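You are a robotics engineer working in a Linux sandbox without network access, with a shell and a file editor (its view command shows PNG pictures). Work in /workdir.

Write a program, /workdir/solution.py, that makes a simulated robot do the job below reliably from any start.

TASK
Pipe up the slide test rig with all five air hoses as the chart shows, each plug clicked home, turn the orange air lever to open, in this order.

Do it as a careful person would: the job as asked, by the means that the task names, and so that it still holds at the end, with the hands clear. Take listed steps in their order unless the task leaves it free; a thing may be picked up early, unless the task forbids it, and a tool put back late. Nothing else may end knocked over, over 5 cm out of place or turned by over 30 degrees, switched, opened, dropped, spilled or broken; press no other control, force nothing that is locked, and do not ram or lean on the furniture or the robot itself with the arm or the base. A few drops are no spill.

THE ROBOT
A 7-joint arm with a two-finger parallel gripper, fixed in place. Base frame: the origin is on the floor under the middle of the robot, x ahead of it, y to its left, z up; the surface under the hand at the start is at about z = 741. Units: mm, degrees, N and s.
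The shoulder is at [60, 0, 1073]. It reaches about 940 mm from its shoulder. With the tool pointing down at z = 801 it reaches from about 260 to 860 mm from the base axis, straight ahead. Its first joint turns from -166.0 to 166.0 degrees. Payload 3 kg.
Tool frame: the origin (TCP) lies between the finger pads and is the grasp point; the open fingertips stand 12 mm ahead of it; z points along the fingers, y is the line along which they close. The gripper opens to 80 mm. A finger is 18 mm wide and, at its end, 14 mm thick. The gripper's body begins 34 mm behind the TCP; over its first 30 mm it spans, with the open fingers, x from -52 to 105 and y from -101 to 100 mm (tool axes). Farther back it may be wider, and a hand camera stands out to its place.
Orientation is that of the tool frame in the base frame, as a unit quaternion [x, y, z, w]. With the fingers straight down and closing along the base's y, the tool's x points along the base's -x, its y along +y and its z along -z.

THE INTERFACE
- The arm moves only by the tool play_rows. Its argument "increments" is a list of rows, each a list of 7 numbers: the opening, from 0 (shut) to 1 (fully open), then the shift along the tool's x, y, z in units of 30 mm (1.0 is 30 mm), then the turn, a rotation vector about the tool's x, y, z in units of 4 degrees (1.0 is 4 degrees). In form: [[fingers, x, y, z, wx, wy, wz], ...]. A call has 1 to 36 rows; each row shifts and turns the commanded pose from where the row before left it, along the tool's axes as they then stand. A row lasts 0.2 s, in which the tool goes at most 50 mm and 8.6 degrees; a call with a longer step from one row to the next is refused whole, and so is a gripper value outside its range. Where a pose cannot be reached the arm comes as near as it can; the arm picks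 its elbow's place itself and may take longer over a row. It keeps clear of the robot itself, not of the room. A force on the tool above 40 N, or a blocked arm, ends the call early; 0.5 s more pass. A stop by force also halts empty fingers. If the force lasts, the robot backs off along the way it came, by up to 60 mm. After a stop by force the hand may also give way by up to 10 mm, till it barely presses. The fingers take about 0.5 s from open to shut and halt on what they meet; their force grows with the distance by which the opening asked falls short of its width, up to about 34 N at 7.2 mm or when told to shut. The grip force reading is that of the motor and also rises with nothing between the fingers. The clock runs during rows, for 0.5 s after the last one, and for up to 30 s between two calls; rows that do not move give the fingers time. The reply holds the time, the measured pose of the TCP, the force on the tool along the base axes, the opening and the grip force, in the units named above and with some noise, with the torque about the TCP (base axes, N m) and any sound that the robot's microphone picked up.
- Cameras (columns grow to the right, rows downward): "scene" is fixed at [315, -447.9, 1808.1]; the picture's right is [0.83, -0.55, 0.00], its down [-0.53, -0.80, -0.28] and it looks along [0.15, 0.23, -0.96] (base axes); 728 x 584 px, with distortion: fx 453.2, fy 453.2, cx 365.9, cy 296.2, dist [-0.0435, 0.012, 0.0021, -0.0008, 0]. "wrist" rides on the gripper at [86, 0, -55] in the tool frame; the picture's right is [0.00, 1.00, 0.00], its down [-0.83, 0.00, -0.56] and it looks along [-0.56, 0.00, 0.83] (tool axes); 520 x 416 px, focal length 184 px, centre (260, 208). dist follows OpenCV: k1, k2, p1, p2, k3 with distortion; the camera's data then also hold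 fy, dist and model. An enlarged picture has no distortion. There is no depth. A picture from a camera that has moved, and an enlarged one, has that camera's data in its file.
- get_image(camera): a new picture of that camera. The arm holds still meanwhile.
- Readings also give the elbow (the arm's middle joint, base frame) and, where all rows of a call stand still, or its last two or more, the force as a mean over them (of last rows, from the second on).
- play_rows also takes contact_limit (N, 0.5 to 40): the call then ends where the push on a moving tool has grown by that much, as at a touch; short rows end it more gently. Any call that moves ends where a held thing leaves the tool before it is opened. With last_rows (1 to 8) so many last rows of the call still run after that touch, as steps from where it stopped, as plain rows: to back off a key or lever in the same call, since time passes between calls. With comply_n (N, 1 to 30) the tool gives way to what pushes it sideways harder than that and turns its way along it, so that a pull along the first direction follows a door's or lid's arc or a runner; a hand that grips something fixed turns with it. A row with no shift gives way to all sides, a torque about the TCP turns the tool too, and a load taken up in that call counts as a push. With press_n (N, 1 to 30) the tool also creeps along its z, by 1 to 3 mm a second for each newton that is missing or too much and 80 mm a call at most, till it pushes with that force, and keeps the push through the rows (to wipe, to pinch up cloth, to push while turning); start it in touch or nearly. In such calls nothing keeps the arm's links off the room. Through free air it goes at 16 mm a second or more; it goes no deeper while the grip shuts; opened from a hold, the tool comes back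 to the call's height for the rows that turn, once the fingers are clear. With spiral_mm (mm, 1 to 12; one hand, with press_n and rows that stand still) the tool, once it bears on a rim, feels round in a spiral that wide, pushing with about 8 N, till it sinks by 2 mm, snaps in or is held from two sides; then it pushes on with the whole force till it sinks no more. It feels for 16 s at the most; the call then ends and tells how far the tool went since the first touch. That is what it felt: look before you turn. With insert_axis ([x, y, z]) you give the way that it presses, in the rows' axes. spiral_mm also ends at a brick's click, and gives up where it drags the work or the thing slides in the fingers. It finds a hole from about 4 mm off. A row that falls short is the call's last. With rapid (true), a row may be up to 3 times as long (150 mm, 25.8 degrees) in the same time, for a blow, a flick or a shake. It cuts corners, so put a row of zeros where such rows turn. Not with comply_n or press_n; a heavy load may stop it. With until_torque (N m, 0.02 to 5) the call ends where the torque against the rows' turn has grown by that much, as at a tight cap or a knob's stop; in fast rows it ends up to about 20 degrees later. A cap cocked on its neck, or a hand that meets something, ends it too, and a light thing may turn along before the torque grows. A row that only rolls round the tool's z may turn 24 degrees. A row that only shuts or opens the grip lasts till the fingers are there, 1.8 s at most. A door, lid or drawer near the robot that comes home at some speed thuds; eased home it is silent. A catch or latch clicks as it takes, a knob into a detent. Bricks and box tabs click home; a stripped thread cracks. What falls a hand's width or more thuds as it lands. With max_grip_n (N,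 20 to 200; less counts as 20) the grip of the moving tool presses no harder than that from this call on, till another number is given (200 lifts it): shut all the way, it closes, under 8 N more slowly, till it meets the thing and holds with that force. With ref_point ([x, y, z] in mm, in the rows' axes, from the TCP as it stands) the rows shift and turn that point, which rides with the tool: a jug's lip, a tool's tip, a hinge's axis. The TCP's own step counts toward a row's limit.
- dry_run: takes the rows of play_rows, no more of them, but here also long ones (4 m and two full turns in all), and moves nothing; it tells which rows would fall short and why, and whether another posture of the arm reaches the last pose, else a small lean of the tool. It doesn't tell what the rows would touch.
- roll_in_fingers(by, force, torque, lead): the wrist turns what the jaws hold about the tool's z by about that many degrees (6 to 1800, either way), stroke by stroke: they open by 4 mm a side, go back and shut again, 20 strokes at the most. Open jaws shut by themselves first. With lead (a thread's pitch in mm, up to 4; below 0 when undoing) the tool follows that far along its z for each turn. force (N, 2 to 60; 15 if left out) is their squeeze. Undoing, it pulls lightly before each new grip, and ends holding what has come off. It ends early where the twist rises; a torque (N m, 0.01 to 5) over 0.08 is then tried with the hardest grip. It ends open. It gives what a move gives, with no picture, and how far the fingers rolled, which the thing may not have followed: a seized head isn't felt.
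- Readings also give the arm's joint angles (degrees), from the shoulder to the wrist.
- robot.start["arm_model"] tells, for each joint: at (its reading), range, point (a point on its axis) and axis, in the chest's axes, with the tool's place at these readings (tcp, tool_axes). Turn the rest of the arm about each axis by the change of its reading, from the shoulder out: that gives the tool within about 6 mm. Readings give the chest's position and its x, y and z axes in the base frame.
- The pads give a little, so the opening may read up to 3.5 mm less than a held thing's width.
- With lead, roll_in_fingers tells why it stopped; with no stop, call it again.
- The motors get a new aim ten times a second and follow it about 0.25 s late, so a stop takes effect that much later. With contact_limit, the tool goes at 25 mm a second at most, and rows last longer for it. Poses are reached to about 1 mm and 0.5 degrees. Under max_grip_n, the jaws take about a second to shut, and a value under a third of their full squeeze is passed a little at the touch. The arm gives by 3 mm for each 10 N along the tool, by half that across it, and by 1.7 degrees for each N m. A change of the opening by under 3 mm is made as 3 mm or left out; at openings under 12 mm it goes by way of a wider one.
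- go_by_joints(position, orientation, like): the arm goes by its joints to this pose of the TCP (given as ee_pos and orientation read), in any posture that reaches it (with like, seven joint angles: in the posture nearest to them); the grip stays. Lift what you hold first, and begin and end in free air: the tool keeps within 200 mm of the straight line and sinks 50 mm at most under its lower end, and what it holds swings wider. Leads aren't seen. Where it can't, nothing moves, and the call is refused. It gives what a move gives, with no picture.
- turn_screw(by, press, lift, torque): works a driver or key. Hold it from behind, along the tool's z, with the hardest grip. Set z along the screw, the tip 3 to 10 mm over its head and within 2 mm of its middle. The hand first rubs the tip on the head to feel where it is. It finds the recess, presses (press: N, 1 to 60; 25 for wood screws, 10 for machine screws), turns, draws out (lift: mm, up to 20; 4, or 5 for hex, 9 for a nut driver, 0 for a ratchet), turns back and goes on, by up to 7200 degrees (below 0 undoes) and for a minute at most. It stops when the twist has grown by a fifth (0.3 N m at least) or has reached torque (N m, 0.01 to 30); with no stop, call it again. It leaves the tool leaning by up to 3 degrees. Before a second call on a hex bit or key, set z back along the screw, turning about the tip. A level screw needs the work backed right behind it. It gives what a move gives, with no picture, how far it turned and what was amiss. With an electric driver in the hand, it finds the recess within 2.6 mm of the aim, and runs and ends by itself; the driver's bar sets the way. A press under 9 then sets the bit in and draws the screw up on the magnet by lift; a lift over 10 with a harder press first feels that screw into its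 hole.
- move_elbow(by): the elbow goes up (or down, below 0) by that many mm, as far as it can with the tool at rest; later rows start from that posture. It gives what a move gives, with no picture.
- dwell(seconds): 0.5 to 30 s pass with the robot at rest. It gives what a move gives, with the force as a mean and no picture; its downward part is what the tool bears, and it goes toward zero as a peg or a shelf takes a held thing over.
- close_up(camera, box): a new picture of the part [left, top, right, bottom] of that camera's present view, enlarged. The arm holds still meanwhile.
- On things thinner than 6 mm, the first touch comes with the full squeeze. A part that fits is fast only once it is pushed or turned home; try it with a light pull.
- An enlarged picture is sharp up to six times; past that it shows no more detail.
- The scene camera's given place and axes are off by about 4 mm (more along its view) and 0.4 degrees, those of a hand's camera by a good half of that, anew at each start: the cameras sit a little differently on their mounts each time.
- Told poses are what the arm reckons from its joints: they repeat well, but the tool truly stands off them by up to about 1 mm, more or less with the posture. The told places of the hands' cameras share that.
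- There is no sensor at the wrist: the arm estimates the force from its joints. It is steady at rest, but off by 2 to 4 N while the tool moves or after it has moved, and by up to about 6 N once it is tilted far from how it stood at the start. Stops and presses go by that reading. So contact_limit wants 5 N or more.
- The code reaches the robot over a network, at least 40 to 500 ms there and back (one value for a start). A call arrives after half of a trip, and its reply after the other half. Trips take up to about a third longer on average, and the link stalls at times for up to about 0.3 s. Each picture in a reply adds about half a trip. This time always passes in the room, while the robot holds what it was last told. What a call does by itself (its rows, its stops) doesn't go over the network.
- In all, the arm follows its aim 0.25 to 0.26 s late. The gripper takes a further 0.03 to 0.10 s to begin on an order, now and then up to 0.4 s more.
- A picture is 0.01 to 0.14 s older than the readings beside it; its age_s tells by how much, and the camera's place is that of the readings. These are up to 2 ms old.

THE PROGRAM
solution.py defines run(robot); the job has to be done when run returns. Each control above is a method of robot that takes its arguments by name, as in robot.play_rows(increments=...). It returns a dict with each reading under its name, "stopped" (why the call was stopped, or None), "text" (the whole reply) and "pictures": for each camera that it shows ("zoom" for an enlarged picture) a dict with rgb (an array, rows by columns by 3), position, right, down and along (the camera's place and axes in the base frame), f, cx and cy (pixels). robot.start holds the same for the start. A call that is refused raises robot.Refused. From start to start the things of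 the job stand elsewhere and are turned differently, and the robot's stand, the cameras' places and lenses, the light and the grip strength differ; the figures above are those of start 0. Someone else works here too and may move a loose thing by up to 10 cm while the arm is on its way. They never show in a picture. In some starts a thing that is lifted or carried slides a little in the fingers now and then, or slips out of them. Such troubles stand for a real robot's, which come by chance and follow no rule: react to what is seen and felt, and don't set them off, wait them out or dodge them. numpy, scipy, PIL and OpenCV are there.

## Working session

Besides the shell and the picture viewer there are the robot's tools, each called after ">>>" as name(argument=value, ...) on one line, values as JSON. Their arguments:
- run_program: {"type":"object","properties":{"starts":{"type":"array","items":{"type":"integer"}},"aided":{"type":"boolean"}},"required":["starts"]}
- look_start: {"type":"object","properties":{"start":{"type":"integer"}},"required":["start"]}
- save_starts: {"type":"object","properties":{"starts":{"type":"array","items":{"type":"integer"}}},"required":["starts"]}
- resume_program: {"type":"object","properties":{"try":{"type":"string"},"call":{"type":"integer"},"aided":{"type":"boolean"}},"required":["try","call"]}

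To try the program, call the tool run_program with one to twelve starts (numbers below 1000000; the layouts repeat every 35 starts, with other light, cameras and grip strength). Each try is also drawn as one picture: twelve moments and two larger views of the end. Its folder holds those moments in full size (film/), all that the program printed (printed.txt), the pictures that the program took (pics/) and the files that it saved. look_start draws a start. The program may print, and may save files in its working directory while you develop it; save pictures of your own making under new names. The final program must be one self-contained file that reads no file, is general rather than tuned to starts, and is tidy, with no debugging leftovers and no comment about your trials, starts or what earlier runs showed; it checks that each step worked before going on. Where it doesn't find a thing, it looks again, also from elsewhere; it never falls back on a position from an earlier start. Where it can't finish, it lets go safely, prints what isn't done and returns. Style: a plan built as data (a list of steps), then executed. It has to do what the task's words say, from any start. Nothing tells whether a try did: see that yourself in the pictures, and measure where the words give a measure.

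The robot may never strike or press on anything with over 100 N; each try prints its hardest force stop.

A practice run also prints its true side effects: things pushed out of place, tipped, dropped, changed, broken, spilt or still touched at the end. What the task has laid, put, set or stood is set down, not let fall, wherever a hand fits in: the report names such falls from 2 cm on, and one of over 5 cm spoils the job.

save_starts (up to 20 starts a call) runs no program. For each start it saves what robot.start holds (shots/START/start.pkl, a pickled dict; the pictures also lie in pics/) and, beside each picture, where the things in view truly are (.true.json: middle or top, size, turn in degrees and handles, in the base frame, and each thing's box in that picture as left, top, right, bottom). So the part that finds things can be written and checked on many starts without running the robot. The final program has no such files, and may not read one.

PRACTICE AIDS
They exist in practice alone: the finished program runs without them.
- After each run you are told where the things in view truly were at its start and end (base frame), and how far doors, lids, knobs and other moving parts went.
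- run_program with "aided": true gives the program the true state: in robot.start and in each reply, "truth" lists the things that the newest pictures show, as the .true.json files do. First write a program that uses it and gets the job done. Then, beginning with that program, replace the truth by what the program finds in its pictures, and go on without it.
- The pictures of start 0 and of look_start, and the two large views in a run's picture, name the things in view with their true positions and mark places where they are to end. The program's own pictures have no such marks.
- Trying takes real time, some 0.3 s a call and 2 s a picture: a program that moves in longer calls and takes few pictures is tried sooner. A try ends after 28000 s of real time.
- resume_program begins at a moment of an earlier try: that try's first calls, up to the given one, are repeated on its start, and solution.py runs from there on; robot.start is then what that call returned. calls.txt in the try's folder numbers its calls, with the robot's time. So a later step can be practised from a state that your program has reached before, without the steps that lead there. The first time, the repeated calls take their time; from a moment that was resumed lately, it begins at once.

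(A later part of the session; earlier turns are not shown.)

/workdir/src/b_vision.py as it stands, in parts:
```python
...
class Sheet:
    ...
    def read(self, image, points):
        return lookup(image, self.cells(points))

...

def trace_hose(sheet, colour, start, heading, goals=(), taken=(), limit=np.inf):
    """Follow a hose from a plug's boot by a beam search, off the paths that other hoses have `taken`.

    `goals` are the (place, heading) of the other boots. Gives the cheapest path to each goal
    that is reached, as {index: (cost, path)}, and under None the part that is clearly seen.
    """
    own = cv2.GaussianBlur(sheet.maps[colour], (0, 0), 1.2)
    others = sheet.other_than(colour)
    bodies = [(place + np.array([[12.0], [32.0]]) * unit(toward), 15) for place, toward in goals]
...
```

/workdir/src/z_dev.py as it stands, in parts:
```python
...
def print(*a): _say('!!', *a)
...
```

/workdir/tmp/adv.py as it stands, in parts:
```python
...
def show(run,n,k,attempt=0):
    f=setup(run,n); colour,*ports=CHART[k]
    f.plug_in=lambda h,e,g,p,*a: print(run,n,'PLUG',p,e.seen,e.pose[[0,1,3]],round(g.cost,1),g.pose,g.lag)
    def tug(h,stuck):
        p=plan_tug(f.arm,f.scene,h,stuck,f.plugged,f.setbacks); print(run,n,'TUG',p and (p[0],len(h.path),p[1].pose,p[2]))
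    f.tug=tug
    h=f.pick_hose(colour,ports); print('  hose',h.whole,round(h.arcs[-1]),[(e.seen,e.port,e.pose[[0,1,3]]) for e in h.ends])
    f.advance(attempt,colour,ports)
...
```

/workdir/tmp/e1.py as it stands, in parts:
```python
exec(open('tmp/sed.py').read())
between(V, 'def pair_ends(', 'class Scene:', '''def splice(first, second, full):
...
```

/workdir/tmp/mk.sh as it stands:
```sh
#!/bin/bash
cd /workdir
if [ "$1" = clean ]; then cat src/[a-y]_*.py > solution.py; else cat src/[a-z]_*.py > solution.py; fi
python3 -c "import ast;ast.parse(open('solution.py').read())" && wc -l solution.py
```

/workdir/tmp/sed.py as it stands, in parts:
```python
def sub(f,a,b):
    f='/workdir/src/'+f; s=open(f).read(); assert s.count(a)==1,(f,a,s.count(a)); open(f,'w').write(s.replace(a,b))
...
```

```bash
cd /workdir && sed -n 290,530p src/e_job.py; cat src/z_dev.py
```

```text
                break
        bore = find_bore(view, port, 3.5)
        return Hold(arm.pose, plug) if sharpness > 0.4 else None, port_place(port) if bore is None else bore

    def insert(self, port, hold):
        """Carry the held plug to the port and push till it clicks. Gives how it was last held.

        A plug that cannot be made out gets a new grip first; if its hose still hides it, it is pushed as it was taken.
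        """
        arm = self.arm
        front = hold.tool([-38, PORTS[port], PORT_Z - 2], 0, hold.tilt_for(port))
        self.carry(changed(front, a=-110, z=CARRY_Z), front, rest=1)
        for _ in range(2):
            if arm.width < 9:
                raise Setback("the plug slipped out of the jaws")
            seen, bore = self.sight(port, hold)
            hold = seen or hold
            if seen is None and port not in self.unclear:
                self.unclear.add(port)
                break
            if hold.tilt_for(port) is None:
                break
            home = hold.tool(bore + [SEATED_A + PLUG_HALF, 0, 0.7], 0, hold.tilt_for(port))
            if self.push(home):
                self.home.add(port)
                break
            arm.travel(changed(home, a=home[0] - 20), front, pace=10, loaded=True, rest=1)
        return hold

    def push(self, home):
        """Push the held plug to the pose `home`, and past it till it clicks; then let go."""
        arm = self.arm
        arm.heard("snap")
        if not arm.move(changed(home, a=home[0] - 15), changed(home, a=home[0] - 5), pace=(10, 2.5)):
            return False
        if arm.pose[0] < home[0] - 8.3:
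            return False
        for depth in (8.0, 11.0):
            arm.move(changed(home, a=home[0] + depth), pace=2.5, loaded=True)
            if arm.heard("snap"):
                arm.move(changed(arm.aim, a=arm.pose[0] - 1), pace=5, loaded=True)
                arm.grip(22)
                return True
            if arm.force[0] < -26 or arm.reading["stopped"]:
                break
        return False

    def draw_out(self, port):
        """Take the plug that sticks in a port and draw it out. Gives how it is held."""
        arm, plug = self.arm, self.plugged[port]
        pose = np.array([plug[0] + HOLD_AT, PORTS[port], PORT_Z + 7, 0, best_tilt(port)])
        self.failed_at.append(plug[:2])
        arm.travel(changed(pose, a=-80, z=CLEAR_Z), changed(pose, z=CLEAR_Z), changed(pose, z=pose[2] + 25), opening=22)
        arm.move(pose, pace=5, contact_limit=6)
        arm.grip(0)
        self.way_back = []
        if not 9.5 < arm.width < 14:
            raise Setback(f"the jaws are not cleanly on the plug in {port}")
        self.failed_at.pop()
        self.home.discard(port)
        hold = Hold(arm.pose, plug)
        arm.travel(changed(arm.pose, a=-68), pace=8)
        self.way_back = [np.array([-125, PORTS[port], z, 0, pose[4]]) for z in (CARRY_Z, touch_height(pose[4]) + 15)]
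        return hold

    def hooked_side(self):
        """Raise the hand, and give the side (1 or -1) of a finger that a hose comes up with, or else 0."""
        arm, reach = self.arm, round(self.arm.width / 2) + 24
        grid = mesh([FINGER_WIDTH / 2], np.arange(-reach, reach + 1), np.arange(-30, 9))[0]
        span = 0.0
        for _ in range(2):
            arm.move(changed(arm.pose, z=arm.pose[2] + 34), pace=20)
            view = arm.look_at(arm.pose[:3] + grid.reshape(-1, 3) @ tool_axes(*arm.pose[3:]).T)
            strands = thick_strands(view, grid, arm.pose, arm.width)
            if strands.sum() < 5:
                return 0
            span = max(span, longest_span(strands))
        return 0 if span < 15.5 else 1 if grid[strands][:, 1].mean() > 0 else -1

    def shed(self, side):
        """Draw the open hand sideways, low over the table, so that a hose slides off the finger on that side."""
        arm, pose = self.arm, self.arm.pose
        sweep = 45 * side * unit(pose[3] + 90)
        middle = np.clip(pose[:2], [-265 + abs(sweep[0]), -300], [-130 - abs(sweep[0]), 400])
        start, end = (np.r_[place, touch_height(0) + 15, pose[3], 0] for place in (middle - sweep, middle + sweep))
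        arm.move(changed(start, z=pose[2]), start, pace=15)
        arm.grip(70)
        arm.move(end, pace=8)

    def tip_hand(self):
        """Lean the hand to both sides over the mat, so that a hose that lies across its body slides off."""
        self.arm.move(*self.rise(), np.array([-190, 30, TABLE_Z + 150, 0, -10]))
        self.arm.rock()
        self.arm.swing(SURVEY_POSE)

    def let_go(self):
        """Put down whatever is still held, back where it came from, and raise the hand with nothing on it."""
        arm = self.arm
        if arm.opening == 0:
            if arm.width > 0.8 and self.way_back:
                pose, above = arm.pose, self.way_back[-1]
                arm.move(changed(pose, a=min(pose[0], -110), z=CARRY_Z), *self.way_back, pace=20)
                self.lower(changed(above, z=above[2] - 13))
            arm.grip(min(max(arm.width + 10, 22), 80))
        for turn in (1, 1, -1, 1):
            side = self.hooked_side() if self.rise() else 0
            if not side:
                break
            print("A hose hangs on a finger; laying it off.")
            self.shed(side * turn)
        arm.move(*self.rise(), pace=25)

    # Connecting the hoses.

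    def pick_hose(self, colour, ports):
        """The hose that is already in one of these ports, or else the loose one nearest to them."""
        hoses = [hose for hose in self.scene.hoses(colour, self.joined)
                 if all(end.port in (None, *ports) for end in hose.ends)]
        if not hoses:
            raise Setback(f"no {colour} hose is to be seen")
        middle = np.mean([PORTS[port] for port in ports])
        return min(hoses, key=lambda hose: (all(end.port is None for end in hose.ends),
                                            abs(hose.path[:, 1].mean() - middle) + 100 * (not hose.whole)))

    def advance(self, attempt, colour, ports):
        """Do the one next thing that brings this hose nearer to its ports; later attempts are less choosy."""
        for port in ports:
            if port in self.plugged and port not in self.home:
                self.insert(port, self.draw_out(port))
                return
        hose = self.pick_hose(colour, ports)
        limit = GOOD_ENOUGH + 2.5 * np.clip(attempt - 1, 0, 5)
        options, stuck = [], []
        for end, port, winding in assign_ports(hose, ports):
            grasps = plug_grasps(self.scene, colour, end, hose.leaving(end)[:10], port, winding)
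            grasp = next(feasible(self.arm, grasps, self.plugged), None)
            cost = np.inf if grasp is None else grasp.cost if end.seen else GOOD_ENOUGH - 1
            cost += self.setbacks(end.pose[:2]) + snag_cost(hose, hose.node(end), np.array([-110, PORTS[port]]))
            if cost < limit:
                options.append((cost + 4.0 * hampers(hose, end, port), end, grasp, port, winding))
            if cost >= limit or not end.seen:
                stuck.append(end)
        if options:
            _, end, grasp, port, winding = min(options, key=lambda option: option[0])
            if not stuck or attempt > 3 or stuck[0].pose[0] < -130 and not hampers(hose, end, port):
                self.plug_in(hose, end, grasp, port, winding, limit + 0.5)
                return
        self.tug(hose, stuck)

    def stray_end(self, colour, ports):
        """A plug in one of these ports whose hose is seen to run elsewhere than to the other, with that hose."""
        for hose in self.scene.hoses(colour, self.joined):
            inside = [end for end in hose.ends if end.port in ports]
            if hose.whole and len(inside) == 1:
                return hose, inside[0]
        return None

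    def join(self, attempt, colour, ports):
        """Make one move toward joining two ports, or see that one and the same hose joins them."""
        if not self.home.issuperset(ports):
            self.advance(attempt, colour, ports)
            return False
        for aside in (110, -110, 0):
            stray = self.stray_end(colour, ports)
            if stray is None:
                self.joined.append(set(ports))
                return True
            self.survey(aside)
        hose, end = stray
        self.lay_ready(hose, end, self.draw_out(end.port), end.port)
        return False

    def connect(self, attempt, *hose):
        """Put in one hose of the chart, and then put back any earlier one that has come out meanwhile."""
        if self.troubles % 6 == 3:
            self.tip_hand()
        if self.scene is None:
            self.survey((0, 0, 0, 0, 90, -90)[attempt % 6])
        return all(set(ports) in self.joined or self.join(attempt, colour, ports)
                   for colour, *ports in CHART[CHART.index(hose)::-1])

    def check_hoses(self, attempt):
        """Look at all the plugs once more, and put right whatever has come out again."""
        self.survey(check=True)
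        if len(self.joined) == len(CHART):
            return True
        if not self.perform("connect", *CHART[-1]):
            raise Setback(f"not all the hoses are in their ports after check {attempt + 1}")
        return False

    # Opening the air.

    def lever_angle(self, aside):
        """How far the lever is turned from shut, as seen from above."""
        arm = self.arm
        arm.move(*self.rise(), np.r_[LEVER_PIVOT + [-25, aside - 10], LEVER_Z + 95, 0, -10], opening=80, rest=1)
        view = arm.look_at(at_height(LEVER_PIVOT + 75 * unit(np.arange(0, 360, 30)), LEVER_Z))
        angles = np.arange(-20.0, 111)
        spokes = LEVER_PIVOT + np.arange(20, 52, 4)[:, None, None] * unit(-90 - angles)
        orange = view.sample("orange", at_height(spokes, LEVER_Z - 2)).mean(axis=0)
        if orange.max() < 0.6:
            raise Setback("the lever is not to be seen")
        return angles[orange > 0.85 * orange.max()].mean()

    def open_lever(self, attempt):
        """Take the lever by its end and swing it round to its stop."""
        arm = self.arm
        angle = self.lever_angle(-15 * (attempt // 2))
        if angle > 84:
            arm.move(SURVEY_POSE)
            return True
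        arc = [np.r_[LEVER_PIVOT + LEVER_ARM * unit(-90 - turned), LEVER_Z, 90 - turned, 0]
               for turned in np.linspace(angle, 92, 16)]
        arm.travel(changed(arc[0], z=LEVER_Z + 60), changed(arc[0], z=LEVER_Z + 30), opening=32)
        arm.move(arc[0], pace=5, contact_limit=8)
        self.way_back = []
        arm.grip(0)
        arm.move(*arc[1:])
        arm.grip(32)
        arm.move(changed(arm.pose, z=LEVER_Z + 60), pace=20)
        return False


PLAN = [("find_rig",),
        *[("connect", *hose) for hose in CHART],
        ("check_hoses",),
        ("open_lever",)]


def run(robot):
    fitter = Fitter(robot)
    for index, step in enumerate(PLAN):
        if not fitter.perform(*step):
            print("Not done:", "; ".join(" ".join(step) for step in PLAN[index:]))
            return
    print("All five hoses are plugged in and the air lever is open.")


# ===== development only =====
import pickle as _pickle, time as _time, functools as _ft, traceback as _tb
np.set_printoptions(precision=1, suppress=True, linewidth=220)
_LOG = []
_ST = {'t': 0.0, 'n': 0, 'truth': None}
_TXT = []
_print = print
def _say(*a):
    _TXT.append(' '.join(map(str, (f"[{_ST['t']:.0f}s c{len(_LOG)}]", *a))))
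    if _ST.get('echo'): _print(_TXT[-1])
def print(*a): _say('!!', *a)
class _Rec:
    def __init__(s, r): s._r = r; s.start = r.start; s.Refused = r.Refused
    def __getattr__(s, name):
        def f(**kw):
            rep = getattr(s._r, name)(**kw)
            _ST['t'] = rep.get('time', _ST['t']); _ST['n'] += len(rep.get('pictures') or {})
            if rep.get('truth'): _ST['truth'] = rep['truth']
            c = dict(rep); c['pictures'] = {k: {**p, 'rgb': None} for k, p in (rep.get('pictures') or {}).items()}
            _LOG.append((name, kw, c))
            heard = [l for l in rep['text'].splitlines() if l.startswith('heard')]
            if rep['stopped'] or (heard and heard != ['heard: snap']): _say('   ', name, str(rep['stopped'])[:70], heard, 'F', rep.get('contact_force'))
            return rep
        return f
def _wrap(cls, name, before=None, after=None):
    g = getattr(cls, name)
    @_ft.wraps(g)
    def f(self, *a, **k):
        if before: before(self, *a, **k)
        r = g(self, *a, **k)
        if after: after(self, r, *a, **k)
        return r
    setattr(cls, name, f)
def _flat(view, low, high):
    P = at_height(mesh(np.arange(low[0], high[0]), np.arange(low[1], high[1])), HOSE_Z)
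    return cv2.remap(view.picture['rgb'], view.project(P).astype('f4'), None, cv2.INTER_LINEAR)
_SV = []
def _after_survey(self, r, *a, **k):
    sc = self.scene; _ST['fitter'] = self; _ST['survey_truth'] = _ST['truth']
    im = _flat(sc.sheet.view, TABLE_LOW, (25, TABLE_HIGH[1]))
    for c, es in sc.ends.items():
        for e in es:
            p = sc.sheet.view.cast(np.array([e.point(22), e.point(36)]), HOSE_Z)
            sc.sheet.draw(im, p, 2, (0, 255, 255) if e.port else (255, 0, 255))
    _SV.append([im, f"{len(_SV)} c{len(_LOG)}"])
    _say(f'survey {len(_SV)-1}', ' '.join(f"{c[0]}:" + ','.join((f"{e.port}({e.pose[0]:.0f})" + ('' if e.port in self.home else '?')) if e.port else f"({e.pose[0]:.0f} {e.pose[1]:.0f} {e.pose[3]:.0f})" for e in es) for c, es in sc.ends.items()))
_wrap(Fitter, 'survey', after=_after_survey)
def _after_pick(self, h, *a):
    self.scene.sheet.draw(_SV[-1][0], h.path, 1, (255, 255, 255))
    for p in h.path[h.covered]: self.scene.sheet.draw(_SV[-1][0], p + 5 * unit(np.arange(0, 361, 45)), 1, (255, 0, 255))
    _say('hose not whole' if not h.whole else 'hose length', round(h.arcs[-1] - HOSE_LENGTH[h.colour]), [e.seen for e in h.ends])
_wrap(Fitter, 'pick_hose', after=_after_pick)
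def _b_plug(self, hose, end, grasp, port, *a):
    _say('PLUG', hose.colour, port, end.pose[[0, 1, 3]], f'cost {grasp.cost:.1f}', grasp.pose, f'lag {grasp.lag} wind {a[0]:.0f}')
    _SV[-1][1] += ' plug ' + port
    self.scene.sheet.draw(_SV[-1][0], end.pose[:2] + 26 * unit(np.arange(0, 361, 20)), 1, (255, 255, 255))
_wrap(Fitter, 'plug_in', before=_b_plug)
_wrap(Fitter, 'tug', before=lambda self, h, *a: _say('TUG', h.colour, [e.pose[[0, 1, 3]] for e in a[0]]))
def _b_down(self, pose, *a, **k):
    _say('  set down', pose); _SV[-1][1] += ' down'
    self.scene.sheet.draw(_SV[-1][0], np.array([self.arm.pose[:2], pose[:2]]), 2, (255, 128, 255))
_wrap(Fitter, 'set_down', before=_b_down)
_wrap(Fitter, 'take', after=lambda self, g, o, **k: _say(f'  took cost {g.cost:.1f} lag {g.lag:.0f}', g.pose, f'open {g.opening:.0f} dz {self.arm.pose[2]-g.pose[2]:.1f} w', self.arm.width, 'j', np.array(self.arm.reading['joint angles']).round()))
_wrap(Fitter, 'sight', after=lambda self, r, port, e: _say('!! no sight') if r[0] is None else _say('  sight', r[0].plug(self.arm.pose) - np.r_[self.arm.pose[:4], 0], f'tilt {self.arm.pose[4]:.0f}', 'bore', r[1][1:] - [PORTS[port], PORT_Z], 'w', self.arm.width))
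def _after_move(self, r, *poses, **k):
    if k.get('pace') in (2.5, (10, 2.5)): _ST.setdefault('push', []).append(f"{poses[-1][0]-_ST['home'][0]:.0f}:" + str(np.r_[(self.pose - _ST['home'])[[0, 2]], self.force[[0, 2]]]))
_wrap(Arm, 'move', after=_after_move)
_wrap(Fitter, 'push', before=lambda self, h: _ST.update(home=h, push=[]), after=lambda self, r, h: _say('  push', r, *_ST['push']))
_wrap(Fitter, 'measure_ports', after=lambda self, r: _say('frame', self.arm.frame.origin, round(self.arm.frame.yaw, 2), 'mount', self.arm.mount))
_wrap(Fitter, 'lay_ready', before=lambda self, *a: _say('  LAY READY'))
_wrap(Fitter, 'still_home', after=lambda self, r, *a: _say('  still home?', *a, r))
_wrap(Fitter, 'shed', before=lambda self, s: _say('  shed', s, self.arm.pose))
_wrap(Fitter, 'stray_end', after=lambda self, r, *a: r and _say('STRAY', r[1].port))
_wrap(Fitter, 'draw_out', before=lambda self, p: _say('DRAW OUT', p))
_wrap(Fitter, 'lever_angle', after=lambda self, r, a: _say('lever', r))
_wrap(Arm, 'can_follow', after=lambda self, r, *p: r or _say('  dry run fails', p[-1]))
_wrap(Arm, 'swing', before=lambda self, p: _say('  swing', self.reading['joint angles']))
_locate = locate
def locate(hose, node, *a):
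    s = _locate(hose, node, *a); _say('  strand', s[:2] - hose.path[node], f'h {s[2] - HOSE_Z:.0f}'); return s
_run = run
def run(robot):
    t0 = _time.time()
    try:
        _run(_Rec(robot))
    except Exception:
        print(_tb.format_exc()[-1500:])
    _say('END real', round(_time.time() - t0), 'cpu', round(_time.process_time()))
    verdict = ''
    if _ST['truth'] and _ST.get('fitter'):
        fr = _ST['fitter'].arm.frame; got = []
        things = _ST.get('survey_truth') or []
        plugs = [x for x in things if 'plug' in x['name']]
        for x in plugs:
            p = fr.from_base(x['centre']); port = min(PORTS, key=lambda k: abs(PORTS[k] - p[1]))
            got.append((x['name'].split()[0], port if abs(PORTS[port] - p[1]) < 4 and p[0] > -15.5 and p[2] > 775 else '?'))
        pairs = sorted((a[0], *sorted((a[1], b[1]))) for a, b in zip(got[::2], got[1::2]))
        verdict = 'PAIRS OK' if pairs == sorted((c, *sorted(ps)) for c, *ps in CHART) else f'PAIRS {pairs}'
    _print(verdict, _TXT[-2][:150].replace('All five hoses are plugged in and the air lever is open.', 'done'), '| surveys', len(_SV), 'tugs', sum('TUG' in l for l in _TXT), 'setbacks', sum('!!' in l for l in _TXT) - 1, 'pops', sum('pop' in l for l in _TXT), 'lay', sum('LAY' in l for l in _TXT), 'hang', sum('hangs' in l for l in _TXT), 'stray', sum('STRAY' in l for l in _TXT))
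    if type(robot).__name__ == 'Replay': return
    open('log.txt', 'w').write('\n'.join(_TXT) + '\n')
    _pickle.dump(({k: v for k, v in robot.start.items() if k != 'pictures'}, _LOG), open('log.pkl', 'wb'))
    ims = []
    for im, label in _SV:
        im = cv2.resize(im[::-1, ::-1], None, fx=0.62, fy=0.62, interpolation=cv2.INTER_AREA)
        cv2.putText(im, label, (5, im.shape[0] - 6), 0, 0.55, (0, 0, 255), 2); ims.append(im)
    if ims:
        ims += [ims[0] * 0] * (-len(ims) % 3)
        cv2.imwrite('surveys.png', np.vstack([np.hstack(ims[k:k + 3]) for k in range(0, len(ims), 3)])[:, :, ::-1])
_wrap(Fitter, 'tip_hand', before=lambda self: _say('TIP HAND'))
```

```bash
cd /workdir && python3 - <<'E'
exec(open('tmp/sed.py').read())
sub(V,'''def trace_hose(sheet, colour, start''','''TRACE_STEP = 4.0


def trace_hose(sheet, colour, start''')
E
tmp/mk.sh; cat tmp/adv.py; cat tmp/sed.py
```

```text
1722 solution.py
exec(open('/workdir/tmp/rl.py').read())
def setup(run,n):
    f,_,log=fitter(run); T=text(run)
    m=re.search(r'c(\d+)\] survey %d (.*)'%n,T); c=int(m[1])
    ports=re.findall(r'([A-Z][A-Z0-9 ]*)\(-\d+\)',m[2])
    f.home=set(ports); f.plugged={p:seated_pose(p) for p in ports}
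    f.joined=[set(ps) for _,*ps in CHART if set(ps)<=f.home]
    l,r=pic(log[c-2][2]),pic(log[c-1][2])
    f.scene=Scene(f.arm.view({**l,'rgb':np.hstack([l['rgb'],r['rgb']])}),TABLE_LOW,TABLE_HIGH,f.plugged)
    return f
def show(run,n,k,attempt=0):
    f=setup(run,n); colour,*ports=CHART[k]
    f.plug_in=lambda h,e,g,p,*a: print(run,n,'PLUG',p,e.seen,e.pose[[0,1,3]],round(g.cost,1),g.pose,g.lag)
    def tug(h,stuck):
        p=plan_tug(f.arm,f.scene,h,stuck,f.plugged,f.setbacks); print(run,n,'TUG',p and (p[0],len(h.path),p[1].pose,p[2]))
    f.tug=tug
    h=f.pick_hose(colour,ports); print('  hose',h.whole,round(h.arcs[-1]),[(e.seen,e.port,e.pose[[0,1,3]]) for e in h.ends])
    f.advance(attempt,colour,ports)
if __name__=='__main__':
    np.set_printoptions(precision=0,suppress=True)
    show('034_start31',8,3); show('034_start31',8,3,5)
    for n in (5,10,15,18): show('034_start30',n,0,5)
    show('034_start18',13,4); show('034_start19',12,3)
    try: show('034_start34',14,3)
    except Setback as e: print(e)
def sub(f,a,b):
    f='/workdir/src/'+f; s=open(f).read(); assert s.count(a)==1,(f,a,s.count(a)); open(f,'w').write(s.replace(a,b))
def between(f,a,b,new):
    f='/workdir/src/'+f; s=open(f).read(); i=s.index(a); j=s.index(b,i) if b else len(s); open(f,'w').write(s[:i]+new+s[j:])
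H,V,A,P,J,Z='a_head.py','b_vision.py','c_arm.py','d_plan.py','e_job.py','z_dev.py'
```

```bash
cd /workdir && python3 - <<'E'
s=open('tmp/adv.py').read()
s=s[:s.index("if __name__")]
open('tmp/adv0.py','w').write(s)
exec(s)
np.set_printoptions(precision=0,suppress=True)
for a in [('039_start59',3,0),('039_start59',4,0),('034_start31',8,3),('034_start30',5,0,5),('034_start30',10,0,5),('034_start30',15,0,5),('034_start18',13,4),('034_start19',12,3),('039_start35',0,0),('039_start61',0,0)]:
    try: show(*a)
    except Setback as e: print(a,e)
E
```

```text
  hose False 486 [(True, 'OPEN B', array([ -13., -250.,    0.])), (True, None, array([-47.,  25., -98.]))]
039_start59 3 TUG (78, 123, array([-108.,   13.,  754.,  -57.,    0.]), array([-233., -204.,  760.,  -14.,    0.]))Traceback (most recent call last):
  File "<stdin>", line 7, in <module>
  File "<string>", line 12, in show
  File "<string>", line 8, in setup
  File "<string>", line 14, in pic
IndexError: list index out of range
```

```bash
cd /workdir && python3 - <<'E'
exec(open('tmp/adv0.py').read())
np.set_printoptions(precision=0,suppress=True)
for a in [('034_start31',8,3),('034_start30',5,0,5),('034_start30',10,0,5),('034_start30',15,0,5),('034_start18',13,4),('034_start19',12,3),('039_start35',0,0),('039_start61',0,0)]:
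    try: show(*a)
    except (Setback,IndexError) as e: print(a,repr(e))
E
```

```text
  hose False 568 [(False, None, array([-51., 264., 110.])), (False, None, array([-102.,   61., -108.]))]
034_start31 8 TUG (57, 143, array([-128.,  120.,  754.,   68.,    0.]), array([-278.,  120.,  760.,   60.,    0.]))
  hose False 454 [(True, 'B4', array([-13., -35.,   0.])), (True, None, array([-159.,   32.,  -26.]))]
034_start30 5 PLUG OPEN B True [-159.   32.  -26.] 4.2 [-162.   33.  757.  -26.   12.] 0
  hose False 371 [(True, 'B4', array([-13., -35.,   0.])), (True, None, array([-134.,   14.,  -10.]))]
034_start30 10 PLUG OPEN B True [-134.   14.  -10.] 1.3 [-136.   14.  757.   20.   12.] 0
  hose False 372 [(True, 'B4', array([-13., -35.,   0.])), (True, None, array([-167.,   -6.,   23.]))]
034_start30 15 PLUG OPEN B True [-167.   -6.   23.] 3.4 [-169.   -7.  757.   38.    9.] 0
  hose True 624 [(True, None, array([-89., 349., -19.])), (True, 'P', array([-13.,   0.,   0.]))]
034_start18 13 PLUG AIR True [-89. 349. -19.] 1.6 [-94. 351. 758.  -4.  17.] 0
  hose True 324 [(True, 'SHUT A', array([-13., 170.,   0.])), (True, None, array([-205.,  355.,   31.]))]
034_start19 12 PLUG A2 True [-205.  355.   31.] 0.4 [-211.  351.  757.   31.   12.] 0
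  hose True 460 [(True, None, array([-132.,  -76.,  100.])), (True, None, array([-175.,  -82.,  100.]))]
039_start35 0 PLUG OPEN B True [-132.  -76.  100.] 0.0 [-130.  -82.  757.  100.   12.] 0
  hose True 460 [(True, None, array([-98.,  39.,  85.])), (True, None, array([-142.,   43.,   85.]))]
039_start61 0 PLUG OPEN B True [-98.  39.  85.] 1.0 [-99.  34. 757.  55.  12.] 0
```

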